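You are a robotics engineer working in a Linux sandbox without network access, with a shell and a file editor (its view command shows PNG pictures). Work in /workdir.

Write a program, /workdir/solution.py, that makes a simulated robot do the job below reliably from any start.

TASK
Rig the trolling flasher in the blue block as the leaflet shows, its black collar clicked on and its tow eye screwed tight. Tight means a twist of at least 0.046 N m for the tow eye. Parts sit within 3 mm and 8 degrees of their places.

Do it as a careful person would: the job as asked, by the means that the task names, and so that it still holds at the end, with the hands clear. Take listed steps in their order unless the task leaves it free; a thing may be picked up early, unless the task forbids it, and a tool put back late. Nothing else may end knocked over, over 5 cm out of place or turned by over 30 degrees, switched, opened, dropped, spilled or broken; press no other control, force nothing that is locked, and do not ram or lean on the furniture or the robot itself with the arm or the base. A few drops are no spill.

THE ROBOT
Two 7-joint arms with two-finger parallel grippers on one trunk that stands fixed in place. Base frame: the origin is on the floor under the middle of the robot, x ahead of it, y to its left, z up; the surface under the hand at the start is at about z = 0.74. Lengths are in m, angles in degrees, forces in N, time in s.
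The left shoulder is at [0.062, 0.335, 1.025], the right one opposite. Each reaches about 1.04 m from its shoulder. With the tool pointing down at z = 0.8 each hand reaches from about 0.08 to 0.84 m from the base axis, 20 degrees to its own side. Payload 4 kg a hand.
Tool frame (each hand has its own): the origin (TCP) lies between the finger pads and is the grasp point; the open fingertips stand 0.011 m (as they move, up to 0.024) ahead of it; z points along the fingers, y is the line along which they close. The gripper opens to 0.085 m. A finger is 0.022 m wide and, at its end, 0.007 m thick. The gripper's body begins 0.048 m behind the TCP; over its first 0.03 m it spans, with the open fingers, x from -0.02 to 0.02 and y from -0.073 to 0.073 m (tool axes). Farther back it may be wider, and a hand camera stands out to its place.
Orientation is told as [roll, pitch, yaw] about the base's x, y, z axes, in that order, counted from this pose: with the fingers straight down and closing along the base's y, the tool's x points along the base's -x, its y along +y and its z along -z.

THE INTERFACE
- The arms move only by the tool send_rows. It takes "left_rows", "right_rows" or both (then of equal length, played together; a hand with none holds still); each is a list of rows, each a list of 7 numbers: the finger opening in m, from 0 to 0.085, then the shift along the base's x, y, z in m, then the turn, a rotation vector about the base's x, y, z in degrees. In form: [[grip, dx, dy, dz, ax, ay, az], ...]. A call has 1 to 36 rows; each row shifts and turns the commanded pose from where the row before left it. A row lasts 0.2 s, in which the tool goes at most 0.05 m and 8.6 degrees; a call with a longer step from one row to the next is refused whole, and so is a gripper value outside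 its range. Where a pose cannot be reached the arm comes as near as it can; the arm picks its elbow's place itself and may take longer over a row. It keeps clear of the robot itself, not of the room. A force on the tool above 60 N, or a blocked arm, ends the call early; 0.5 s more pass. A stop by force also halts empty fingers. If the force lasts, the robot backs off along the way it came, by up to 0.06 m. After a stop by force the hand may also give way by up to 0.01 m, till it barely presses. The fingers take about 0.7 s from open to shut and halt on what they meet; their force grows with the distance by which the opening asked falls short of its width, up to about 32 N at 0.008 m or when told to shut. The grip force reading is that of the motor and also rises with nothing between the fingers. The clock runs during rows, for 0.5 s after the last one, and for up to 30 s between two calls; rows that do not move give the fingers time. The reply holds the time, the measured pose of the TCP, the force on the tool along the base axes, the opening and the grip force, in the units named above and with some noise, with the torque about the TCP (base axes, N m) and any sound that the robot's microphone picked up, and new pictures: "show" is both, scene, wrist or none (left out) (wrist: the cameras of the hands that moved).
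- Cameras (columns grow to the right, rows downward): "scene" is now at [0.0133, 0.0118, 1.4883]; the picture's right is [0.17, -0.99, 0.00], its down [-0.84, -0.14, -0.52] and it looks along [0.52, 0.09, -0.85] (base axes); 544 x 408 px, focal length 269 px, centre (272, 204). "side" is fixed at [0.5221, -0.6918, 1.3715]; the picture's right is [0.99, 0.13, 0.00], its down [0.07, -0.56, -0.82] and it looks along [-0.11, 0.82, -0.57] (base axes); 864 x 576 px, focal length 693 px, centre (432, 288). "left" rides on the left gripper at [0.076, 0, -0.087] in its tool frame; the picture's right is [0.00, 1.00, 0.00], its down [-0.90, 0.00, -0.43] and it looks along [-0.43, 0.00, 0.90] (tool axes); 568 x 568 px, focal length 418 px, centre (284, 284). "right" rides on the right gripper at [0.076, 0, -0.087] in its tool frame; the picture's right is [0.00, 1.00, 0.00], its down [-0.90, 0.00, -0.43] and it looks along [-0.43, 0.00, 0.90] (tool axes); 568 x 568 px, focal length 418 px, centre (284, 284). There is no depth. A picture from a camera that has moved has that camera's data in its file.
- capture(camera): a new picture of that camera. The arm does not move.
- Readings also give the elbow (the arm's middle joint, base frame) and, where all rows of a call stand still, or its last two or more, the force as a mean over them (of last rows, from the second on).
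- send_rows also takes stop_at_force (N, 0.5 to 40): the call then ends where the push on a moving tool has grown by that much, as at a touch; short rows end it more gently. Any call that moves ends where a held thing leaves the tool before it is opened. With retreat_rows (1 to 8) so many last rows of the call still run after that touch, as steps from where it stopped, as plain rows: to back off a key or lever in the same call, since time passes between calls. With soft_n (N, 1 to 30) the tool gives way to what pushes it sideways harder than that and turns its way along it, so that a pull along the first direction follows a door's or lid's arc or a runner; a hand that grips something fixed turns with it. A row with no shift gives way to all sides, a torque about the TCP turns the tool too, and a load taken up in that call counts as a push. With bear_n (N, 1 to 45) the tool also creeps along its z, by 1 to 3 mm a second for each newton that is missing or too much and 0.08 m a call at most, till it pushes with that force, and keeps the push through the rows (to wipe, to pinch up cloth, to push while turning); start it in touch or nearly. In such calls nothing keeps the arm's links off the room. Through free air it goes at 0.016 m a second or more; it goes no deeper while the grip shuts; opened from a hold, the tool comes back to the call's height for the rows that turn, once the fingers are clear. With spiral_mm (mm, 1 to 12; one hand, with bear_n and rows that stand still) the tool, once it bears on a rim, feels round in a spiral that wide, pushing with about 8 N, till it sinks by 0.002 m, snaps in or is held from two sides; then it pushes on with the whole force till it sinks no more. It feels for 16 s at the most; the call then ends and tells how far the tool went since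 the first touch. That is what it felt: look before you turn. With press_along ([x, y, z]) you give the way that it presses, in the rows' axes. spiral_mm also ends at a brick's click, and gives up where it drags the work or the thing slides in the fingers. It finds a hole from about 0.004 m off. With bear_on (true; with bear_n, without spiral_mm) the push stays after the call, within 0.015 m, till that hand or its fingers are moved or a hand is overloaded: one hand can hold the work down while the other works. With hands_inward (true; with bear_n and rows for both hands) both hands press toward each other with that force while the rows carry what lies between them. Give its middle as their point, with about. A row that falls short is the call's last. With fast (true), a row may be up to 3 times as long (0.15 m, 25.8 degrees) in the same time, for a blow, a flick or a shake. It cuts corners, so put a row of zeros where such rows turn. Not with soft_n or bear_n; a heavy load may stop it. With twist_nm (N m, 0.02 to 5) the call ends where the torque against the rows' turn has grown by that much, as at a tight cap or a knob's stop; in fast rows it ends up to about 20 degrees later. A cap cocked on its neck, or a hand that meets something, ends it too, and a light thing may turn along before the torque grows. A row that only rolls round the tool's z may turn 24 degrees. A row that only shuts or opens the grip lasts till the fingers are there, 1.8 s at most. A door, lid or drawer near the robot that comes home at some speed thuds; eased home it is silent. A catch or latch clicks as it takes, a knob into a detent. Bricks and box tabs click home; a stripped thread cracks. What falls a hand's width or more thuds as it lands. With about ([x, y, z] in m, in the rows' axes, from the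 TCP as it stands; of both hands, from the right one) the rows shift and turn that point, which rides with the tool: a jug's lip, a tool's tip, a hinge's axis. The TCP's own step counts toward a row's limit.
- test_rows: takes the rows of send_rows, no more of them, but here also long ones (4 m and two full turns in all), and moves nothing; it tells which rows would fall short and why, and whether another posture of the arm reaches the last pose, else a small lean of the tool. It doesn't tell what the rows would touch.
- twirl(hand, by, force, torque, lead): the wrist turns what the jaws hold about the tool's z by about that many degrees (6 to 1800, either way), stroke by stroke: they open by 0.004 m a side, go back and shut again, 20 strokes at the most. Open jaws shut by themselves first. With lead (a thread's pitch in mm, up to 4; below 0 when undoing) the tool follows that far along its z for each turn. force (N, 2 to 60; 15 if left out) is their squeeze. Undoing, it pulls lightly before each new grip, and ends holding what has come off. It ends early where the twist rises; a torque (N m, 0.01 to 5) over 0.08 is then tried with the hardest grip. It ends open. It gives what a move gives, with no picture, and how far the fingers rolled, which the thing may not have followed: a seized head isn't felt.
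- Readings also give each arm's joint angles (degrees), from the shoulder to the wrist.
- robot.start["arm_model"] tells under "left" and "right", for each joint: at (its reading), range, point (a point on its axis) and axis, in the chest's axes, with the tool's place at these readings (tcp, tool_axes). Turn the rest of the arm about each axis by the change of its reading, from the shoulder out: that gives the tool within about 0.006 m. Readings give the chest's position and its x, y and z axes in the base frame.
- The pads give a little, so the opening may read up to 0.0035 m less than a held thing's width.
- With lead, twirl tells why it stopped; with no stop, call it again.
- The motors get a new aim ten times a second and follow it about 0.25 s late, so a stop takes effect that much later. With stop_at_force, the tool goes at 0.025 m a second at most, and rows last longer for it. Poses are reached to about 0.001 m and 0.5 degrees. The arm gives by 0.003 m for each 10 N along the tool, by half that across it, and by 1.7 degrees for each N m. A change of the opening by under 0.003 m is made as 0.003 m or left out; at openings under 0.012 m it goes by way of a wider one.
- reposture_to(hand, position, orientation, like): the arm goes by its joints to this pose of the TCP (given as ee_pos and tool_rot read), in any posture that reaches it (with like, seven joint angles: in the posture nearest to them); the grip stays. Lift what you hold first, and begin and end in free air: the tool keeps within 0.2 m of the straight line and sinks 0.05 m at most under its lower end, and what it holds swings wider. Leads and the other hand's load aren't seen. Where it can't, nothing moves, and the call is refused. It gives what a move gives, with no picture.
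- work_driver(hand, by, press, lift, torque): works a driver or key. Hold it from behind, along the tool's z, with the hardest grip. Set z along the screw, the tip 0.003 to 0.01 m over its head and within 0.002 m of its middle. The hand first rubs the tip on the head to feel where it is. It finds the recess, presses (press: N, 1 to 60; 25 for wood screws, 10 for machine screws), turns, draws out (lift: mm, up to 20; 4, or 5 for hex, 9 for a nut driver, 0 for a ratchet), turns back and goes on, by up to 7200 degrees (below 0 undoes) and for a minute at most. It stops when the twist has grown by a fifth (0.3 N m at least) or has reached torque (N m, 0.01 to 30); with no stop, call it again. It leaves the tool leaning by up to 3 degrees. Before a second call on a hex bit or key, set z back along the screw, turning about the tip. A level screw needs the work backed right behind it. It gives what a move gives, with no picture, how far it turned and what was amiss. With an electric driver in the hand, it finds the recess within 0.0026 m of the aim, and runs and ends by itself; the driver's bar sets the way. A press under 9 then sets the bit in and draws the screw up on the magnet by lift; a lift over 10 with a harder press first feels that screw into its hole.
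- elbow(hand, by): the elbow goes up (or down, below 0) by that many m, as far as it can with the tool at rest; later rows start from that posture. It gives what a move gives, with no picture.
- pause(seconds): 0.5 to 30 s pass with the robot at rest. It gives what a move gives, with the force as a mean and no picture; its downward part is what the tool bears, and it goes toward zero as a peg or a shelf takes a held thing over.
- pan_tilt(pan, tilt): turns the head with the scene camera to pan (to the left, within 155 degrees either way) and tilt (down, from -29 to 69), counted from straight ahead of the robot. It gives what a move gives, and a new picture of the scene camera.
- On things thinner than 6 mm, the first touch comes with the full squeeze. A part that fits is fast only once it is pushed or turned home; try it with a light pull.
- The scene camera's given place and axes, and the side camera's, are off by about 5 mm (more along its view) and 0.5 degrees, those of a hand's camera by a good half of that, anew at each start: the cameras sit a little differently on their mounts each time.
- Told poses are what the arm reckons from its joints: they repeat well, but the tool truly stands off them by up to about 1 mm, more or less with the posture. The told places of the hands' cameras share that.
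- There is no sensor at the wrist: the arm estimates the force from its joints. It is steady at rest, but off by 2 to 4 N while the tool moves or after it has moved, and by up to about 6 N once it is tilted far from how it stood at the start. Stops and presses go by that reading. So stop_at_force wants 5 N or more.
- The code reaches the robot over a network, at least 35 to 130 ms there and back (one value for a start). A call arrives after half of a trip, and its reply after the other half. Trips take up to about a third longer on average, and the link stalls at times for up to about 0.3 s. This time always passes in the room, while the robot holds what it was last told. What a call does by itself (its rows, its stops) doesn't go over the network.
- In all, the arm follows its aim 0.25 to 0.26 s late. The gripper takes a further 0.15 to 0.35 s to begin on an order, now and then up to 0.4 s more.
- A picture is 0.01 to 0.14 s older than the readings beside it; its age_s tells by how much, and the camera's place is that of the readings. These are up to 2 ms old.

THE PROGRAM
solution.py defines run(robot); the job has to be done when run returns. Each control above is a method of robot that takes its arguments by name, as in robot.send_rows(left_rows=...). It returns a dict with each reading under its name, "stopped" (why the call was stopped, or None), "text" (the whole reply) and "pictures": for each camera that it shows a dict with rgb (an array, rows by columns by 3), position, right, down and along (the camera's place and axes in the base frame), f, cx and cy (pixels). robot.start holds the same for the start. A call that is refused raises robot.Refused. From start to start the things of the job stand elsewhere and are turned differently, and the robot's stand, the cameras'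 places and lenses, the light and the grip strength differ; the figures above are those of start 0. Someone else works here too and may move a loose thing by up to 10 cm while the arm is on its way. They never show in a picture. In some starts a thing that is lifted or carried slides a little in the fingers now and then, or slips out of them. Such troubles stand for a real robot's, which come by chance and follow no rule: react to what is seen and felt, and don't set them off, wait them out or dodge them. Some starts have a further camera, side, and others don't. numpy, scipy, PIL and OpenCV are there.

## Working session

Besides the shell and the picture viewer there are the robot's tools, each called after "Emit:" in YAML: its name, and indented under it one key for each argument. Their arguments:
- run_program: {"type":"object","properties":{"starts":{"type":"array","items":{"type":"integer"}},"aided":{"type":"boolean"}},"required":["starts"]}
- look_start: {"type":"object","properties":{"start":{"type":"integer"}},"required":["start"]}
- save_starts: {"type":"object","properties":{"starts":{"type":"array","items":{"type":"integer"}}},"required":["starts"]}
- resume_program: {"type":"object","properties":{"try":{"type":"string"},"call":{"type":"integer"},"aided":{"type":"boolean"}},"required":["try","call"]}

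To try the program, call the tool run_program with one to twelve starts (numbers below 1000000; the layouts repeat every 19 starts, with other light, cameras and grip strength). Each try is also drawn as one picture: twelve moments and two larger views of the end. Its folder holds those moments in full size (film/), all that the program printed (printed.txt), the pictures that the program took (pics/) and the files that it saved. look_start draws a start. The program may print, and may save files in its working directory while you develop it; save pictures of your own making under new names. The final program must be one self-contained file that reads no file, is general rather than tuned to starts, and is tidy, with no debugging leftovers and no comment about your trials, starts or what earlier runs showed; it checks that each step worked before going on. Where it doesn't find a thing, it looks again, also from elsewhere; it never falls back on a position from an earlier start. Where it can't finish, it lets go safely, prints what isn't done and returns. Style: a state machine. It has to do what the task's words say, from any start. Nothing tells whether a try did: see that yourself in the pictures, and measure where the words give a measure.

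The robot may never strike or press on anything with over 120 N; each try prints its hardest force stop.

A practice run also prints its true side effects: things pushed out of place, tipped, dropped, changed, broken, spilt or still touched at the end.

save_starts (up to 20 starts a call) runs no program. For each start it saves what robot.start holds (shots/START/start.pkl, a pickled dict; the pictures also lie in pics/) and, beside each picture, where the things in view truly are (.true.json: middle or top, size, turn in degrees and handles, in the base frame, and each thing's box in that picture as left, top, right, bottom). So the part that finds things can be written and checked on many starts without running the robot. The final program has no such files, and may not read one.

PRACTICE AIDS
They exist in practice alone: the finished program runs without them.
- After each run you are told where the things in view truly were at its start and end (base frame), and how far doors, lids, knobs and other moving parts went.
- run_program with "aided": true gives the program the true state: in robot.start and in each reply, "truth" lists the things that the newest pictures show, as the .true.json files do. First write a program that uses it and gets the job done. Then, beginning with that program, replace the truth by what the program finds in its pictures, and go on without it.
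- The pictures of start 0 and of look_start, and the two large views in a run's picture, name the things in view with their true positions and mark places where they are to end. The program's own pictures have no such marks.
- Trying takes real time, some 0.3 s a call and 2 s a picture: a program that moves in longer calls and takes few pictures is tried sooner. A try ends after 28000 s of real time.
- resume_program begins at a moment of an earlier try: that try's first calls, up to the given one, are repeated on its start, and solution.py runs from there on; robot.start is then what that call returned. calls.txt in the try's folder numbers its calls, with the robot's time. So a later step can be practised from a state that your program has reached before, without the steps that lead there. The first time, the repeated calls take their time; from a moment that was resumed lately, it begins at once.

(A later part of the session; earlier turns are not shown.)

```bash
cd /workdir; wc -l src/*.py; cat src/g_job.py
```

```text
   153 src/a_geom.py
   332 src/b_arm.py
   359 src/c_shapes.py
   207 src/d_world.py
   320 src/e2_survey.py
   173 src/e_motion.py
   137 src/f_grasp.py
   132 src/fs_slide.py
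  1113 src/g_job.py
  2926 total


# ---------------------------------------------------------------- the job

ORDER = ["shaft", "keel weight", "green bead", "star bush", "disc star", "collar", "red bead", "leaf carrier",
         "core tube", "leaf", "leaf", "leaf", "leaf", "leaf hood", "red bead", "nose cone", "green bead", "tow eye"]
TAB_DEPTH = 18.5 * MM
LEAF_SEAT = np.array([22, 0, 3]) * MM
CRAMPED = 0.1  # from the shaft, where the hand has no room once the star is on
EDGY = 0.065  # from the board's near edge, where a part that falls may go off the table
TRIES = 7  # for each step
TIGHT = 0.07  # N m; 0.046 are asked for
PITCH = 0.7  # mm
PLUMB = 1.9 * MM  # the lean at the hood that leaves the tow eye within 3 mm of its place
PLAIN = 0.22  # how plainly a picture has to show a part on the rig
SLOTTED = 0.5  # the share of a leaf's outline that has to show in its slot


class Rigger(Mover):
    """The job as a state machine: each state does one thing, checks it, and returns the next state."""

    def __init__(self, robot):
        super().__init__(robot)
        self.part = self.grasp = self.arm = None
        self.block = self.shaft = self.side = None
        self.sweeps = self.troubles = self.handlings = self.lean = self.past_plumb = 0
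        self.clicked = self.felt = self.square = self.plumb = False
        self.misleading, self.useless, self.trails = [], [], {}

    @property
    def setbacks(self):
        """What breaks off a step: a failed check, a refused call, or a picture with nothing to measure."""
        return Trouble, self.robot.Refused, ValueError, cv2.error

    def run(self):
        state = self.get_bearings
        while state:
            try:
                state = state()
            except self.setbacks as trouble:
                print("Step %d: %s." % (len(self.rig) + 1, trouble))
                self.troubles += 1
                state = self.recover if self.troubles < TRIES else self.finish
            checkpoint(self, state)

    @property
    def rig(self):
        return self.bench.rig if self.bench else []

    def rigged(self, shape):
        return [thing for thing in self.rig if thing.shape is shape]

    # ------------------------------------------------------------ looking round

    def get_bearings(self):
        """Finds how the cameras sit on the hands, and the board."""
        pictures = self.robot.start["pictures"]
        for arm in self.arms:
            arm.mount = find_mount(pictures[arm.name])
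        return self.place_board(pictures["scene"])

    def look_for_board(self):
        """Looks for the board once more, with the arms out of the way and the head turned elsewhere."""
        for arm in self.arms:
            self.park(arm)
        return self.place_board(self.robot.pan_tilt(pan=8 * (-1) ** self.troubles, tilt=56)["pictures"]["scene"])

    def place_board(self, picture):
        """Till the board is surveyed, all that is low over it counts as taken."""
        self.bench = Bench(find_board(fixed_view(picture)))
        self.bench.fixtures = [Body(BOARD, self.bench.board.shifted(UP * 0.18))]
        return self.survey

    def survey(self):
        """Finds all the parts that are not yet on the rig; if one is missing, with a second set of pictures."""
        if self.arm and self.arm.load:
            return self.place()
        views = []
        for _ in range(2):
            views += self.sweep(self.sweeps)
            self.sweeps += 1
            if views and self.find_things(views):
                break
        return self.next_part

    def find_things(self, views):
        """Puts what the pictures show on the bench, and tells whether that is all and beyond doubt."""
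        first, bench = self.block is None, self.bench
        if first:
            board = best_move(BOARD, bench.board, views, shifts(*LEVEL * 0.03))
            bench = Bench(fit(BOARD, board, views, [0.01, 0.01, 0.0001], [0.01, 0.01, 2])[0])
        search = Search(bench, views, bench.board([0.06, 0, 0]), np.array([0.3, 0.56]), 2 * MM, self.misleading)
        search.explain(*bench.rig, *[Body(STAR_ROUND, star.pose) for star in self.rigged(STAR)])
        search.explain(*[body for body in bench.fixtures if body.shape in (LEAFLET, STANDS[LEAFLET])])
        bench.loose = [thing for thing in bench.loose if self.still_there(search, thing)]
        search.explain(*bench.loose)
        needed, complete = ORDER[len(bench.rig):] + ["leaflet", "block"] * first, True
        for kind in KINDS.values():
            for _ in range(needed.count(kind.name) - sum(thing.kind is kind for thing in bench.loose)):
                thing, quality = search.find_anywhere(kind) if first else self.find_lost(search, kind)
                note("survey", thing, None, quality, views if kind.shape is EYE or not first else [])
                complete &= quality > kind.sure
                if quality > (1 if first else 0.6) * kind.sure:
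                    (bench.loose if kind.name in ORDER else bench.fixtures).append(thing)
                    search.explain(thing)
                    if first and kind.shape in STANDS and thing.stands:
                        bench.fixtures.append(Body(STANDS[kind.shape], thing.pose))
                        search.explain(bench.fixtures[-1])
            if kind.shape is LEAFLET:
                search.explain_room()
        blocks = [body for body in bench.fixtures if body.shape is BLOCK]
        if blocks and (complete or self.sweeps > 1):
            self.bench, self.block = bench, blocks[0]
        return complete

    @staticmethod
    def still_there(search, thing):
        quality, pose = search.rate(thing.kind, thing.pose)
        note("kept", thing, None, quality, [])
        thing.measured = False
        return quality > thing.kind.sure and norm(pose(thing.shape.middle) - thing.middle) < 0.006

    def stands(self, shape):
        return [body for body in self.bench.fixtures if body.shape is STANDS[shape]]

    def free_stands(self, shape):
        loads = [arm.load for arm in self.arms]
        taken = [thing.pose.p for thing in self.bench.loose if thing.perched and thing not in loads]
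        return [stand for stand in self.stands(shape) if all(norm(place - stand.pose.p) > 0.015 for place in taken)]

    def miss(self, thing, last):
        """Takes a thing off the bench. Unless it rolls, it will be near the way from there to where it was missed."""
        self.bench.forget(thing)
        trail = np.linspace(thing.middle, last(thing.shape.middle), 6)
        self.trails[thing.kind] = np.r_[trail, self.trails.get(thing.kind, trail[:0])]

    def find_lost(self, search, kind):
        """A part that is not where it was, and how well it fits the pictures. A leaf may be back in the rack."""
        search.trail = self.trails.get(kind) if kind.perch else None
        options = [search.find_anywhere(kind, fallen=True)]
        for stand in self.free_stands(LEAF) if kind.shape is LEAF else ():
            quality, pose = search.rate(kind, stand.pose)
            options.append((Thing(kind, pose), quality))
        return max(options, key=lambda option: option[1])

    def find_again(self, thing, views):
        """A closer measure of a thing that should be in these pictures; None if it is not."""
        kind, prior = thing.kind, thing.pose
        if thing.perched:
            axes = prior.R if kind.shape is SHAFT else swing(prior.axis, UP) @ prior.R
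            on_stand = kind.shape.resting(axes, thing.middle, BOARD_Z + kind.perch)
            rough = best_move(kind.shape, on_stand, views, shifts(*LEVEL * 0.006))
            pose, quality = fit(kind.shape, rough, views, [0.003, 0.003, 0.0002], [1, 1, 4], pivot=UP * kind.hold)
        elif kind.shape is SHAFT:
            pose, quality = fit_fallen_shaft(prior, views)
        else:
            search = Search(self.bench, views, thing.middle, kind.shape.radius + 0.02, MM)
            search.explain(*[body for body in self.bench.bodies(thing)
                             if body.cloud[:, 2].max() > thing.middle[2] + 0.015 or not kind.perch])
            found, quality = search.find(kind, thing.fallen, [prior])
            pose = found.pose
            if kind.shape is LEAF:
                pose = read_leaf(pose, views)
        note("located", Thing(kind, pose), prior, quality, views)
        return pose if quality > 0.47 else None

    # ------------------------------------------------------------ choosing and taking

    def next_part(self):
        """Picks the part that is due. Before the star makes the rig wide, what lies close round it is cleared away."""
        if len(self.rig) == len(ORDER):
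            return self.check_rig
        loose = sorted(self.bench.loose, key=lambda thing: self.from_block(thing.middle) * (-1 if thing.perched else 1))
        due = [thing for thing in loose if self.is_due(thing)]
        if not due:
            raise Trouble("the %s is not to be seen" % ORDER[len(self.rig)])
        if due[0].shape is STAR and self.troubles < 3:
            due = [thing for thing in loose if self.from_block(thing.middle) < CRAMPED and not thing.kind.perch] or due
        self.part = due[self.troubles // 3 % len(due)]
        return self.approach

    def is_due(self, thing):
        return thing.kind.name == ORDER[len(self.rig)]

    def from_block(self, point):
        return norm((point - self.block.pose.p)[:2])

    def strain(self, arm, pose):
        """How awkward a pose is for an arm."""
        wrist = arm.chain.wrist(pose)
        az, tilt = hand_angles(pose.R)
        askew = abs(wrap(az - azimuth(wrist)))
        straight = max(0, 30 - askew) / 10 * (tilt > 40)
        crossed = max(0, -(wrist + arm.chain.shoulder)[1] * np.sign(arm.chain.shoulder[1]) - 0.03) / 0.05
        return (max(0, askew - 70) / (20 if tilt > 25 else 50) + straight + crossed + max(0, norm(wrist) - 0.63) / 0.02
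                + max(0, 0.36 - norm(wrist)) / 0.02 + max(0, 0.2 - (wrist + arm.chain.shoulder)[0]) / 0.03)

    def effort(self, arm, pose):
        """The strain of a pose, and the bother of turning the hand to it or of changing hands."""
        return self.strain(arm, pose) + (angle_between(pose.R, arm.aim.R) / 90 if arm is self.arm else 3)

    def grasps(self, part):
        """The arms and grasps that can take a part, the best first; once it is measured, rather those at hand.

        A fallen leaf that cannot be brought to the rack may still be taken, to be laid down elsewhere.
        """
        bench = self.bench
        cloud, options = np.concatenate([bench.cloud(self.part), bench.rim_near(part)]), []
        for grasp in grasps_of(part, bench.floor(part.middle)):
            pose = grasp.pose @ grasp.tool
            if bench.headroom(pose, hand_boxes(grasp.opening)) < (0.8 if part.flat else -0.5) * MM:
                continue
            for grasp.opening, bother in ((grasp.opening, 0), (grasp.width + 0.006, 12)):
                boxes = hand_boxes(grasp.opening)
                gap = min(bench.room(pose.shifted(grasp.way_off * z), boxes, cloud)
                          for z in (0, 0.012, 0.025, 0.045, 0.07))
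                if gap > 1.0 * MM:
                    cost = grasp.cost + bother + max(0, 0.012 - gap) / 0.002 + max(0, 0.004 - gap) / 0.0005
                    options += [(cost + self.effort(arm, pose) - 3 * self.at_hand(arm, pose), arm, grasp)
                                for arm in self.arms]
                    break
        spare = []
        for _, arm, grasp in sorted(options, key=lambda option: option[0]):
            pose = grasp.pose @ grasp.tool
            if self.leads_on(arm, grasp):
                if self.reaches(arm, pose.shifted(grasp.way_off * 0.08), pose):
                    yield arm, grasp
            elif part.flat:
                spare.append((arm, grasp, pose))
        yield from ((arm, grasp) for arm, grasp, pose in spare
                    if self.reaches(arm, pose.shifted(grasp.way_off * 0.08), pose))

    def at_hand(self, arm, pose):
        return self.part.measured and arm is self.arm and angle_between(pose.R, arm.aim.R) < 20

    def leads_on(self, arm, grasp):
        """Whether the arm can go on with a grasp: to a stand, to the block, or to the shaft from straight above."""
        if not grasp.final:
            return not self.part.flat or any(self.ways_back(arm, grasp.tool.inverse(), grasp.width))
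        if self.part.shape is SHAFT:
            return any(self.reaches(arm, *poses) for poses in self.ways_to_block(arm, grasp.tool.inverse()))
        if self.part.shape not in (EYE, LEAF):
            return True
        return norm(arm.chain.wrist(Pose(self.shaft.pose(UP * (SHAFT.height + 0.04)), hand(0, 0)))) < 0.715

    def approach(self):
        """Goes over the part and measures it closely; if that calls for another grasp, goes there anew."""
        part = self.part
        self.handlings += 1
        if self.handlings % 20 == 0:
            raise Trouble("the %s does not come to lie as it should" % part.kind.name)
        for arm, grasp in itertools.islice(self.grasps(part), 20):
            if self.at_hand(arm, grasp.pose @ grasp.tool):
                self.grasp = grasp
                return self.take
            if self.inspect(arm, grasp.pose @ grasp.tool, grasp.pose(grasp.spot)):
                return self.approach
        for aside in (0, 0.045, 0.08) * (not part.measured):
            spot = part.middle + UP * 0.015 + aside * heading(azimuth(part.middle - self.block.pose.p))
            views = [(arm, Pose(spot, hand(az, tilt)))
                     for arm in self.arms for az in range(-180, 180, 30) for tilt in (10, 40)]
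            for arm, pose in sorted(views, key=lambda view: self.effort(*view) + lean(-view[1].axis) / 20):
                if self.inspect(arm, pose, part.middle):
                    return self.approach
        if part.measured and not part.perched and self.bench.inset(part.middle) > -0.02 * part.flat:
            return self.slide_part
        raise Trouble("there is no way to take the %s" % part.kind.name)

    def looks_over(self, pose, lowest):
        """Openings, each with two poses over the hand's pose, in which it is clear and its camera sees the part."""
        cloud, narrow = self.bench.cloud(), min(OPEN, 2 * self.part.shape.radius + 0.02)
        pairs = ((OPEN, 0.028, -0.02), (narrow, 0.04, 0), (narrow, -0.04, 0), (narrow, 0, 0))
        for rise, (opening, first, second) in itertools.product(lowest + np.arange(0, 0.1, 0.02), pairs):
            looks = [pose.shifted(UP * (rise + z) + side * pose.R[:, 1]) for z, side in ((0.03, first), (0.01, second))]
            path, boxes = spread([*looks, pose.shifted(UP * (rise + 0.01))]), hand_boxes(opening)
            if all(self.bench.room(each, boxes, cloud) > 0.005 for each in path):
< truncated lines 288-842 >
...ot, the last with the leaf in its seat."""
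        seat = self.leaf_seat(slot, turned)
        goal = seat @ self.arm.held.inverse()
        return [goal.shifted(UP * 0.03 + seat.R @ [0.015, 0.02, 0]), goal.shifted(UP * 0.028), goal]

    def empty_slots(self):
        return set(range(4)) - {leaf.slot for leaf in self.rigged(LEAF)}

    def slot_leaf(self):
        """Stands the held leaf in a slot of the carrier, with its jagged edge inward."""
        arm, part, empty = self.arm, self.part, self.empty_slots()
        for slot in sorted(empty, key=lambda slot: self.strain(arm, self.over_slot(slot)[1])):
            poses = self.over_slot(slot)
            if self.go(arm, poses[0], poses[1:]):
                break
        else:
            raise Trouble("no slot for the leaf is within reach")
        self.place_rotor(self.measure_spinner(self.rigged(CARRIER)[0], [arm.look(), arm.look(poses[1])]))
        if not self.sink_leaf(self.leaf_seat(slot)):
            raise Trouble("the leaf does not go into its slot")
        part.slot = slot
        self.turn_rotor(empty - {slot})
        self.let_go(self.leaf_seat(slot))
        arm.slide(UP * 0.025, step=0.008)
        view = self.glance(arm, part.pose.R @ [0.012, 0.03, 0], part.pose.R @ [0.012, -0.03, 0])
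        share = fit(LEAF, part.pose, [view], 0.001, 3)[1]
        note("rigged", part, None, share, [view])
        return self.count_in() if share > SLOTTED else self.check_slot

    def check_slot(self):
        """Looks from both sides whether a leaf that has left the fingers over the rig stands in the nearest slot."""
        arm, part = self.arm, self.part
        part.slot = min(self.empty_slots(), key=lambda slot: norm(self.leaf_seat(slot).p - part.pose.p))
        part.pose = self.leaf_seat(part.slot)
        looks = [(part.pose @ self.grasp.tool).shifted(part.pose.R @ [0.025, side, 0.035]) for side in (0.04, -0.04)]
        self.travel(arm, looks[0], looks[1:])
        views = [arm.look(), arm.look(looks[1])]
        self.place_rotor(self.measure_spinner(self.rigged(CARRIER)[0], views))
        part.pose = self.leaf_seat(part.slot)
        share = fit(LEAF, part.pose, views, 0.001, 3)[1]
        note("checked", part, None, share, views)
        if share > SLOTTED:
            return self.count_in()
        self.miss(part, part.pose)
        return self.survey

    def sink_leaf(self, seat):
        """Lowers the held leaf into a slot, trying a little to either side if it stands up; tells whether it is in."""
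        arm = self.arm
        for aside in (0, 1.5, -1.5, 3, -3):
            arm.settle(seat @ Pose([0, aside * MM, 0.022]) @ arm.held.inverse(), arm.held.p, rise=6 * MM)
            foot = self.lower(0.025, -seat.axis, step=0.0012, force=6)
            log(arm, "in %.1f" % ((foot - seat.p)[2] / MM))
            if foot[2] < seat.p[2] + 0.008:
                return True
            arm.slide(UP * (seat.p[2] + 0.024 - foot[2]), step=0.004)
        return False

    def turn_rotor(self, empty):
        """Turns the carrier by the held leaf: to bring an empty slot near, at last to square it with the block."""
        arm, carrier, options = self.arm, self.rigged(CARRIER)[0], []
        for angle in np.arange(-90, 91, 15 if empty else 90) - self.askew(carrier):
            strain = min([self.strain(arm, self.over_slot(slot, angle)[1]) for slot in empty], default=0)
            options.append((max(0, strain - 1.5) + abs(angle) / 90, angle))
        start = carrier.pose.inverse() @ arm.aim.shifted(UP * 1.5 * MM)
        for _, angle in sorted(options):
            arc = [carrier.pose @ Pose(R=spin(each)) @ start for each in np.linspace(0, angle, int(abs(angle) / 4) + 2)]
            if self.roomy(arm, arm.chain.follow(arm.joints, arc + spread([arc[-1], arc[-1].shifted(UP * 0.04)]))):
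                if abs(angle) > 2:
                    arm.move(*arc, rest=1)
                    log(arm, "turned %.0f" % angle)
                    self.place_rotor(carrier.pose @ Pose(R=spin(angle)))
                return

    # ------------------------------------------------------------ the tow eye

    def start_eye(self):
        """Sets the tow eye on the shaft's tip."""
        arm, top = self.arm, SHAFT.height
        az = azimuth(self.shaft.pose.p - arm.chain.shoulder)
        over = self.on_shaft(top + 0.015, az)
        looks = [over.shifted(-0.01 * heading(az) + way * heading(az + 90)) for way in (0.04, -0.04)]
        self.travel(arm, looks[0], [looks[1], self.on_shaft(top - 0.012, az)])
        views = [arm.look(), arm.look(looks[1])]
        self.measure_shaft(views)
        self.check_hold(views)
        arm.move(self.on_shaft(top + 0.014, az), step=0.02)
        arm.settle(self.on_shaft(top + 0.004, az), arm.held.p)
        short = self.lower_on_shaft(top - 0.012, step=0.001, force=6)
        if not 0.0015 < short < 0.0135:
            raise Trouble("the tow eye does not sit on the shaft's tip")
        return self.tighten

    def round_tip(self, az):
        """The tool pose that has the pads round the tow eye's body, if the shaft stands plumb."""
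        return Pose(self.shaft.pose.p + UP * (SHAFT.height - 0.007 + fingertip(KINDS["tow eye"].width)), hand(az, 0))

    def pinch_tip(self, pose):
        """Comes down round the shaft's tip and shuts the fingers; tells whether the tow eye is between them."""
        arm = self.arm
        arm.settle(pose.shifted(UP * 0.026))
        arm.slide(UP * (pose.p[2] - arm.pose.p[2]), step=0.004, stop_at_force=8)
        arm.set_grip(0.0, rest=3)
        log(arm, "felt", pose)
        return abs(arm.opening - KINDS["tow eye"].width) < 0.003

    def twirl(self, by):
        """Screws the tow eye on and tells whether it is tight. The hand drifts in this, so it is led back after."""
        arm = self.arm
        try:
            arm.read(self.robot.twirl(hand=arm.name, by=by, force=25, torque=TIGHT, lead=PITCH))
        except self.robot.Refused:
            arm.take_stock()
        arm.aim, arm.grip = arm.pose, arm.opening
        log(arm, "twirl")
        if arm.opening < 0.008:
            raise Trouble("the fingers have lost the tow eye")
        tight, goal = "torque asked for" in (arm.reply["stopped"] or ""), self.round_tip(hand_angles(arm.aim.R)[0])
        arm.move(Pose(arm.aim.p + np.clip(goal.p - arm.aim.p, -2 * MM, 2 * MM), goal.R), step=0.002, rest=1)
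        return tight

    def tighten(self):
        """Screws the tow eye on till the twist has reached its mark twice running."""
        arm = self.arm
        arm.load, arm.lost = None, Pose(self.shaft.pose(UP * (SHAFT.height - 0.007)), self.shaft.pose.R)
        if not any(self.twirl(240) and self.twirl(60) for _ in range(20)):
            raise Trouble("the tow eye does not come tight")
        self.part.pose, arm.lost = arm.lost, None
        arm.set_grip(0.04, rest=3)
        arm.slide(UP * 0.04, step=0.01)
        return self.count_in()

    def feel_for_eye(self):
        """Learns whether a tow eye that has left the fingers sits on the shaft's tip."""
        arm = self.arm
        pose = self.round_tip(azimuth(self.shaft.pose.p - arm.chain.shoulder))
        arm.set_grip(0.04, rest=3)
        self.travel(arm, pose.shifted(UP * 0.035), [pose])
        if self.pinch_tip(pose):
            return self.tighten
        arm.set_grip(0.04, rest=3)
        self.leave(arm)
        return self.survey

    # ------------------------------------------------------------ what has play: the star, the rotor and the shaft

    def check_rig(self):
        """Looks at the finished rig: do star and rotor stand as the leaflet shows them, and is the shaft plumb?"""
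        star, carrier = self.rigged(STAR) + self.rigged(CARRIER)
        ways = [(0, [Pose(self.shaft.pose.p + 0.11 * (UP - heading(az)), hand(az, THREAD_TILT))
                     for az in (first, first + 40)]) for first in range(0, 360, 20)]
        second = self.easiest(ways, OPEN)[1]
        views = [self.arm.look(), self.arm.look(second)]
        hood = best_move(HOOD, self.on_axis(self.rigged(HOOD)[0]), views, shifts(*LEVEL * 0.006))
        hood = fit(HOOD, hood, views, [0.003, 0.003, 0.001], [1, 1, 0.01])[0]
        for view in views:
            view.covered |= HOOD.draw(view, hood)
        star.pose = self.measure_spinner(star, views)
        self.place_rotor(self.measure_spinner(carrier, views))
        self.measure_foot(views)
        self.square = all(abs(self.askew(thing)) < 4.5 for thing in (star, carrier))
        self.lean = (hood.p - self.shaft.pose.p) @ self.block.pose.R[:, 1]
        self.plumb = abs(self.lean) < PLUMB
        log(self.arm, "lean %.1f" % (self.lean / MM))
        self.handlings += 1
        if not self.square and self.handlings < 11:
            return self.turn_square
        return self.set_plumb if not self.plumb and self.handlings < 14 else self.finish

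    def measure_foot(self, views):
        """Measures anew where the block's slot lies, in the direction in which the shaft can lean."""
        block, across = self.block, self.block.pose.R[:, 1]
        for view, thing in itertools.product(views, self.rigged(STAR) + self.rigged(CARRIER)):
            view.covered |= thing.shape.draw(view, thing.pose)
        seen = fit(BLOCK, block.pose, views, [0.002, 0.002, 0.001], [0.01, 0.01, 1])[0]
        self.shaft.pose = self.shaft.pose.shifted(across * ((seen.p - self.shaft.pose.p) @ across))

    def set_plumb(self):
        """Stands the shaft plumb by shutting the fingers on the tow eye, a little past the plumb: it springs back."""
        toward = -np.sign(self.lean)
        self.past_plumb = toward * np.clip(toward * self.past_plumb + 0.6 * MM, 1.4 * MM, 3 * MM)
        poses = [self.round_tip(self.block.pose.yaw + angle).shifted(self.past_plumb * self.block.pose.R[:, 1])
                 for angle in (0, 180, 20, -20, 160, -160)]
        ways = [(k // 2, [pose.shifted(UP * 0.035), pose]) for k, pose in enumerate(poses)]
        found = self.pinch_tip(self.easiest(ways, 0.034)[1])
        self.arm.set_grip(0.034, rest=3)
        self.arm.slide(UP * 0.04, step=0.01)
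        if not found:
            raise Trouble("the tow eye is not between the fingers")
        return self.check_rig

    def easiest(self, ways, opening):
        """Takes a hand to the start of the easiest of some ways, each given with its cost, and gives that way."""
        options = [(cost + max(self.effort(arm, pose) for pose in poses), arm, poses)
                   for cost, poses in ways for arm in self.arms]
        for _, arm, poses in sorted(options, key=lambda option: option[0]):
            if self.reaches(arm, *poses):
                arm.set_grip(opening, rest=3)
                if self.go(arm, poses[0], poses[1:]):
                    self.arm = arm
                    return poses
        raise Trouble("there is no way to the rig")

    def turn_square(self):
        """Lines the rotor up with the star, or else the star, which takes the rotor along, with the block."""
        star, carrier = self.rigged(STAR)[0], self.rigged(CARRIER)[0]
        apart = wrap(carrier.pose.yaw - star.pose.yaw, 90)
        if abs(apart) > 5:
            return self.lead_round(carrier, 1.2 * apart)
        return self.lead_round(star, wrap(self.askew(star) + apart / 2, 90))

    def lead_round(self, part, askew):
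        """Takes an arm of the star or of the carrier loosely between the fingers and leads it round the shaft."""
        self.part, ways = part, []
        first, radius, height, gap = (45, 0.054, 0, 0.014) if part.shape is STAR else (0, 0.031, 0.012, 0.009)
        sides = part.pose.yaw + first + np.arange(0, 360, 90)
        for az, share, tilt in itertools.product(sides, (1, 0.5, 0.3), (THREAD_TILT, 62)):
            spot = part.pose.p + UP * height - radius * heading(az)
            start = pinching(spot, hand(az, tilt), pinch_point(gap, 6 * MM, tilt))
            angle = -share * askew - 2 * np.sign(askew)
            arc = [swung(start, part.pose.p, each) for each in np.linspace(0, angle, int(abs(angle) / 2) + 2)]
            outside = [pose.shifted(0.6 * self.way_out(pose)) for pose in (start, arc[-1])]
            ways.append((4 / share + tilt / 10, [outside[0], *arc, outside[1]]))
        _, start, *arc, _ = self.easiest(ways, gap + 0.012)
        arm = self.arm
        if arm.move(start, step=0.005, stop_at_force=8):
            arm.set_grip(gap, rest=4)
            arm.move(*arc, rest=2)
            log(arm, "swung %.0f" % wrap(arc[-1].yaw - start.yaw))
            arm.set_grip(gap + 0.012, rest=3)
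        arm.slide(0.6 * self.way_out(arm.aim), step=0.012)
        return self.check_rig

    # ------------------------------------------------------------ troubles and the end

    def lay_aside(self):
        return self.put_back if self.part.kind.perch else self.set_down

    def recover(self):
        """Gets clear. A part in the fingers is tried again, at times with a new grip; a lost one is looked for."""
        arm, part = self.arm, self.part
        if not arm:
            return self.survey if self.block else self.look_for_board
        arm.take_stock()
        over_shaft = arm.lost and self.shaft and self.from_block(arm.lost(part.shape.middle)) < 0.03
        if arm.lost:
            self.miss(part, arm.lost)
            part.pose = arm.lost
        if not arm.load:
            arm.lost = None
            arm.set_grip(max(arm.grip, spread_for(arm.width)), rest=3)
        self.leave(arm)
        if arm.load:
            return self.place() if self.troubles % 3 and part.shape is not STAR else self.lay_aside()
        if len(self.rig) == len(ORDER):
            return self.check_rig
        if over_shaft and self.is_due(part) and self.side is not None:
            return {EYE: self.feel_for_eye, LEAF: self.check_slot}.get(part.shape, self.check_shaft)
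        return self.survey

    def finish(self):
        """Puts down what is held, takes the hands away and tells what is left undone."""
        for step in (lambda: self.lay_aside()(), self.set_down, self.let_down):
            with contextlib.suppress(*self.setbacks):
                if self.arm and self.arm.load:
                    self.leave(self.arm)
                    step()
        for arm in self.arms:
            with contextlib.suppress(*self.setbacks):
                self.park(arm)
        left = ORDER[len(self.rig):] + ["clicking the collar on"] * (bool(self.rigged(COLLAR)) and not self.clicked)
        left += ["setting the star and the rotor square"] * (not self.square)
        left += ["standing the shaft plumb"] * (not self.plumb)
        print("Not done: %s." % ", ".join(left) if left else "The flasher is rigged.")

    def let_down(self):
        """Lowers what is held onto whatever is below, and lets go."""
        self.lower(self.arm.pose.p[2] - TABLE_Z, step=0.004)
        self.let_go(self.arm.pose @ self.arm.held)


def run(robot):
    Rigger(robot).run()
```

```bash
cd /workdir; cat src/fs_slide.py; diff /tmp/draft.py src/g_job.py
```

```text
# ---------------------------------------------------------------- ways to slide a part

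OVERHANG = 16 * MM  # of a flat part's middle, when it leans off the board
STRIDE, TWIST = 10 * MM, 10
LOOSE_HOLDS = {LEAF: (0.0345, 14), STAR: (0.066, 6)}  # the opening round a flat part, and the degrees of play in it
SLIDING_TILTS = (0, 12, -12, 25, -25, 38, -38, 50, 62)
SLIDING_SIDES = range(0, 360, 30)


def touching(point, az, tilt, opening):
    """The tool pose that has the lowest edge of the fingertips on a point."""
    return pinching(point, hand(az, tilt), np.array([-np.sign(tilt) * PAD_HALF, 0, fingertip(opening)]))


def collisions(tool, boxes, cloud, shifts, grain=2.5 * MM):
    """For each level shift of a tool whose y is level, whether one of its boxes then holds a point of the cloud."""
    ways = np.array([np.cross(tool.R[:, 1], UP), tool.R[:, 1]])
    beyond = (tool.R.T @ (cloud - tool.p).T)[:, None, None] - boxes.T[..., None]
    x, y, z = (past[::-1 if rate > 0 else 1] / rate for past, rate in zip(beyond, ways.sum(0) @ tool.R + 1e-9))
    enter, leave = np.maximum(x[0], z[0]), np.minimum(x[1], z[1])
    cells = np.round(ways @ shifts.T / grain).astype(int)
    low, high = cells.min(1, keepdims=True), cells.max(1, keepdims=True) + 1
    marks = np.zeros((high - low + 1).ravel(), int)
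    for along, across, sign in ((enter, y[0], 1), (enter, y[1], -1), (leave, y[0], -1), (leave, y[1], 1)):
        corners = np.ceil(np.array([along[enter < leave], across[enter < leave]]) / grain).astype(int)
        np.add.at(marks, tuple(np.clip(corners, low, high) - low), sign)
    return marks.cumsum(0).cumsum(1)[tuple(cells - low)] > 0


class Chart:
    """The holds, turns and places of a part on the board, in steps, and how far it is to each of these states.

    In the first hold the shut fingertips stand on the part and drag it. In the second they stand on the board to both
    sides of it and turn it. Tight spots count as longer, and so do those where the hand has little choice.
    """

    def __init__(self, bench, part, cloud, arms):
        self.bench, self.part, self.arms = bench, part, arms
        lines = [np.clip(here + STRIDE * np.arange((-most - here) // STRIDE, (most - here) // STRIDE + 2), -most, most)
                 for here, most in zip(bench.board.local(part.middle), bench.half + OVERHANG)]
        self.shifts = (bench.board([[x, y, 0] for x in lines[0] for y in lines[1]]) - part.middle) * [1, 1, 0]
        self.angles = np.arange(0.0, 360 if part.flat else 1, TWIST)
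        self.angles[1:] += wrap(bench.board.yaw - part.sides()[0], TWIST)
        self.states = np.arange(2 * len(self.angles) * len(self.shifts)).reshape(2, -1, *map(len, lines))
        self.inset, self.gaps = bench.inset(part.middle + self.shifts), self.room_for_part(cloud)
        self.cloud = cloud[cloud[:, 2] > (BOARD_Z + 3 * MM if part.flat else part.cloud[:, 2].max())]
        self.spots = self.drag_spots()
        choice = np.array([self.ways_to_drag() / 10, self.ways_to_turn()])
        with np.errstate(divide="ignore"):
            self.tolls = (1 + 2 * (self.inset < 0.025) + 8 * MM / np.clip(self.gaps + MM, 0, None) + 3 / choice).ravel()
        self.distances = self.previous = None

    def room_for_part(self, cloud):
        """In each state, the gap round the part. What it lies against just now does not count."""
        part, plan, heights = self.part, Plan(self.part.shape, self.part.pose), self.part.cloud[:, 2]
        low = BOARD_Z + 3 * MM if part.flat else heights.min() - 3 * MM
        beside = cloud[(cloud[:, 2] > low) & (cloud[:, 2] < heights.max() + 0.012) & (plan.outside(cloud) > 1.5 * MM)]
        place, point = np.nonzero(cdist(self.shifts[:, :2], (beside - part.middle)[:, :2]) < part.shape.radius + 0.025)
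        gaps, around = np.full((len(self.angles), len(self.shifts)), 0.025), beside[point] - self.shifts[place]
        for row, angle in zip(gaps, self.angles):
            np.minimum.at(row, place, plan.outside(swung(Pose(), part.middle, angle).local(around)))
        return gaps

    def drag_spots(self):
        """Where the shut fingertips may stand on the part, from its middle."""
        spots = [0.027 * heading(az) for az in self.part.sides() if self.part.flat]
        spots += [0.032 * heading(az + 45) for az in self.part.sides() if self.part.shape is STAR]
        return np.array([np.zeros(3), *spots])

    def hand_fits(self, az, opening, height, tilts, offsets=np.zeros((1, 3))):
        """With how many tilts the hand can touch down at each place, at some offsets from the part's middle."""
        shifts, count = offsets[:, None] + self.shifts, 0
        boxes = hand_boxes(opening) + [[-3.5 * MM], [3.5 * MM]]
        for tilt in tilts:
            tool = touching(at_height(self.part.middle, height), az, tilt, opening)
            reached = np.any([abs(norm(arm.chain.wrist(tool) + self.shifts) - 0.51) < 0.19 for arm in self.arms], 0)
            count += reached & ~collisions(tool, boxes, self.cloud, shifts.reshape(-1, 3)).reshape(len(offsets), -1)
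        return count * (self.bench.inset(self.part.middle + shifts) > 5 * MM)

    def ways_to_turn(self):
        if not self.part.flat:
            return np.zeros_like(self.gaps)
        sides, opening = self.part.sides(), LOOSE_HOLDS[self.part.shape][0]
        fits = np.concatenate([self.hand_fits(sides[0] + angle, opening, BOARD_Z, [0]) for angle in self.angles])
        fits = fits * np.roll(fits, 1, 0) * np.roll(fits, -1, 0) * (self.inset > 0.014)
        return 2 * np.mean([np.roll(fits, round((sides[0] - side) / TWIST), 0) for side in sides], 0)

    def ways_to_drag(self):
        offsets = np.concatenate([self.spots @ spin(angle).T for angle in self.angles])
        top = BOARD_Z if self.part.flat else self.part.cloud[:, 2].max()
        fits = sum(self.hand_fits(az, 0.0, top, SLIDING_TILTS, offsets) for az in SLIDING_SIDES)
        return fits.reshape(len(self.angles), len(self.spots), -1).max(1)

    def survey(self, barred=()):
        """Works out the distances, on ways that avoid some states. Close to the edge, they lead only in or out."""
        start, edges, count = self.states.ravel(), [], len(self.shifts)
        drags = [(0, 0, *step) for step in itertools.product((-1, 0, 1), repeat=2) if any(step)]
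        for step in [(1, 0, 0, 0), (0, 1, 0, 0), (0, -1, 0, 0), *drags]:
            end = np.roll(self.states, step, (0, 1, 2, 3)).ravel()
            lengths = norm(self.shifts[end % count] - self.shifts[start % count])
            inset, inward = self.inset[end % count], self.inset[end % count] - self.inset[start % count]
            open_way = (self.turns(end) == bool(step[1])) | bool(step[0])
            open_way &= (inset > 0.01) | (inward > 0.5 * lengths) | (inward < -0.9 * lengths)
            open_way &= np.isfinite(self.tolls[end]) & (lengths < 1.5 * STRIDE) & ~np.isin(end, barred)
            costs = (lengths[open_way] / STRIDE + 0.5 * abs(step[1])) * self.tolls[end[open_way]] + 15 * step[0]
            edges.append((costs + 1e-6, start[open_way], end[open_way]))
        costs, *ends = stack(edges)
        here = norm(self.shifts).argmin() + np.array([0, len(start) // 2])
        self.distances, self.previous, _ = dijkstra(csr_matrix((costs, ends), (len(start),) * 2), indices=here,
                                                    return_predecessors=True, min_only=True)

    def turns(self, state):
        return state >= self.gaps.size

    def nearest(self, wanted):
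        """The wanted states that the part can be dragged to, the nearest first."""
        distances = self.distances[:self.gaps.size]
        states = np.flatnonzero(wanted.ravel() & np.isfinite(distances) & (distances > 0))
        return states[np.argsort(distances[states])]

    def route(self, state):
        """The states on the way to one, without the present."""
        states = []
        while self.previous[state] >= 0:
            states, state = [state] + states, self.previous[state]
        return states

    def move(self, state):
        angle, place = divmod(state % self.gaps.size, len(self.shifts))
        return swung(Pose(), self.part.middle, self.angles[angle]).shifted(self.shifts[place])
485,489c485,489
<     @staticmethod
<     def stretches(chart, route):
<         """The first states of a route, as many as can be gone through in one hold without a look, then ever fewer."""
<         count = len(list(itertools.takewhile(lambda state: chart.turns(state) == chart.turns(route[0]), route)))
<         count = min(count, 20, len(route) - 5 * (len(route) > 8))
---
>     def stretches(self, moves):
>         """The first moves of a route, as many as can be made without a look at the part, then ever fewer."""
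>         count = len(moves) if len(moves) < 10 else min(len(moves) - 5, 22)
>         if self.part.flat and self.part.cloud[:, 2].max() > BOARD_Z + 5 * MM:
>             count = min(count, 6)
491c491
<             yield route[:count]
---
>             yield [Pose(), *moves[:count]]
494,511c494,495
<     def drags(self, chart, moves):
<         """Paths on which the shut fingertips drag the part through moves, each with its cost and the opening."""
<         part = self.part
<         for spot in part.middle + chart.spots:
<             aside = norm((part.cloud - spot)[:, :2])
<             top = at_height(spot, part.cloud[aside < aside.min() + 0.008, 2].max())
<             if all(self.bench.inset(move(top)) > 4 * MM for move in moves):
<                 for az, tilt in itertools.product(SLIDING_SIDES, SLIDING_TILTS):
<                     start = touching(top, az, tilt, 0.0)
<                     yield norm(spot - part.middle) / 0.02 + abs(tilt) / 10, 0.0, [move @ start for move in moves]
< 
<     def turns(self, chart, moves):
<         """Paths on which the fingertips turn the part that lies loosely between them, likewise."""
<         opening, play = LOOSE_HOLDS[self.part.shape]
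<         moves = [*moves, swung(moves[-1], self.part.middle, play * np.sign(moves[1].yaw))]
<         for az in self.part.sides():
<             start = touching(at_height(self.part.middle, BOARD_Z), az, 0, opening)
<             yield 0, opening, [move @ start for move in moves]
---
>     def fingertips_on(self, chart, moves):
>         """Arms, openings and paths of the hand with which the fingertips can lead the part through moves, the best first.
513,527c497,517
<     def shoves(self):
<         """Paths on which the shut fingertips push a flat part off what it rests on, likewise, and how it moves."""
<         bench, part, cloud = self.bench, self.part, self.bench.cloud(self.part)
<         plan, outline, floor = Plan(part.shape, part.pose), part.cloud - part.middle, bench.floor(part.middle)
<         low = cloud[(cloud[:, 2] > floor + 3 * MM) & (cloud[:, 2] < part.cloud[:, 2].max() + 0.015)]
<         walls = low[low[:, 2] > part.cloud[:, 2].max() + 0.007]
<         for az in range(0, 360, 15):
<             way, across = heading(az), outline @ heading(az + 90)
<             for length in np.arange(0.01, 0.05, 0.005):
<                 if (plan.outside(walls - length * way).min(initial=1) < min(0, plan.outside(walls).min(initial=1))
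<                         or bench.inset(part.middle + length * way) < 0.015):
<                     break
<                 if plan.outside(low - length * way).min(initial=1) > 4 * MM:
<                     yield from self.pushes(az, length, outline, across)
<                     break
---
>         One fingertip at least stays over the board.
>         """
>         part, options = self.part, []
>         holds = [(APART, part.middle, az, 0) for az in chart.turning_sides() if part.flat]
>         if all(abs(move.yaw) < 1 for move in moves):
>             holds += [(TOGETHER, part.middle + spot, az, 2 + norm(spot) / 0.01)
>                       for spot in chart.spots for az in DRAGGING_SIDES]
>         for opening, spot, az, bother in holds:
>             aside = norm((part.cloud - spot)[:, :2])
>             top = at_height(spot, part.cloud[aside < max(aside.min(), opening / 2) + 0.008, 2].max())
>             tips = top + np.outer([1, -1], heading(az + 90) * opening / 2)
>             for tilt in SLIDING_TILTS if min(self.bench.inset(move(tips)).max() for move in moves[1:]) > 3 * MM else ():
>                 start = touching(top, az, tilt, opening)
>                 options += [(bother + self.effort(arm, start) + self.strain(arm, moves[-1] @ start) + abs(tilt) / 10,
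>                              arm, opening, start) for arm in self.arms]
>         for _, arm, opening, start in sorted(options, key=lambda option: option[0]):
>             path, boxes = [move @ start for move in moves], hand_boxes(opening)
>             if all(self.bench.room(pose, boxes, chart.cloud) > 2 * MM
>                    for pose in itertools.chain(path[::-1], spread([start.shifted(UP * 0.03), *path], 0.009))):
>                 if self.reaches(arm, start.shifted(UP * 0.06), *path):
>                     yield arm, opening, path
529,537c519,529
<     def lead_along(self, ways, cloud):
<         """Takes the best of some ways of the fingertips that is free, and tells whether there was one."""
<         options = [(cost + self.effort(arm, path[0]) + self.strain(arm, path[-1]), arm, opening, path)
<                    for cost, opening, path in ways for arm in self.arms]
<         for _, arm, opening, path in sorted(options, key=lambda option: option[0]):
<             boxes, above = hand_boxes(opening), path[0].shifted(UP * 0.03)
<             if all(self.bench.room(pose, boxes, cloud) > 2 * MM
<                    for pose in itertools.chain(path[::-1], spread([above, *path], 0.009))):
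<                 if self.reaches(arm, above.shifted(UP * 0.03), *path):
---
>     def slide_part(self):
>         """Slides a part toward a place where it can be taken; if there is no way, takes its neighbour away."""
>         part, barred = self.part, []
>         if not part.flat or self.bench.inset(part.middle) < 3 * MM - OVERHANG:
>             self.useless.append(part.middle)
>         chart = Chart(self.bench, part, self.bench.cloud(part), self.arms)
>         while len(barred) < 8 and (state := self.destination(chart, barred)) is not None:
>             route = chart.route(state)
>             note("route", part, None, len(route), [])
>             for moves in self.stretches([chart.move(each) for each in route]):
>                 for arm, opening, path in itertools.islice(self.fingertips_on(chart, moves), 8):
539c531
<                     if self.go(arm, above, path):
---
>                     if self.go(arm, path[0].shifted(UP * 0.03), path):
541,542c533,556
<                         return True
<         return False
---
>                         self.lead(path)
>                         part.pose, part.measured = self.bench.settled(part.shape, moves[-1] @ part.pose), False
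>                         return self.approach
>             barred.append(route[0])
>         near = [thing for thing in self.bench.loose
>                 if thing is not part and not thing.kind.perch and norm(thing.middle - part.middle) < 0.17]
>         if not near:
>             raise Trouble("there is no way to slide the %s" % part.kind.name)
>         self.part, self.useless = min(near, key=lambda thing: norm(thing.middle - part.middle)), []
>         return self.approach
> 
>     def lead(self, path):
>         """Sets the fingertips down at the start of a path and leads them along it under a light push."""
>         arm = self.arm
>         arm.settle(path[0].shifted(UP * 0.008))
>         arm.slide(-UP * 0.022, step=0.0012, stop_at_force=6)
>         log(arm, "touch", path[0])
>         arm.press(8, -UP)
>         for first in range(1, len(path), 5):
>             poses = [Pose(at_height(pose.p, arm.aim.p[2]), pose.R) for pose in path[first:first + 5]]
>             arm.press(8, -UP, *poses, rest=0, turn_step=1.7)
>             log(arm, "led", poses[-1])
>         arm.slide(UP * 0.012, step=0.0015)
>         arm.slide(UP * 0.02, step=0.005)
```

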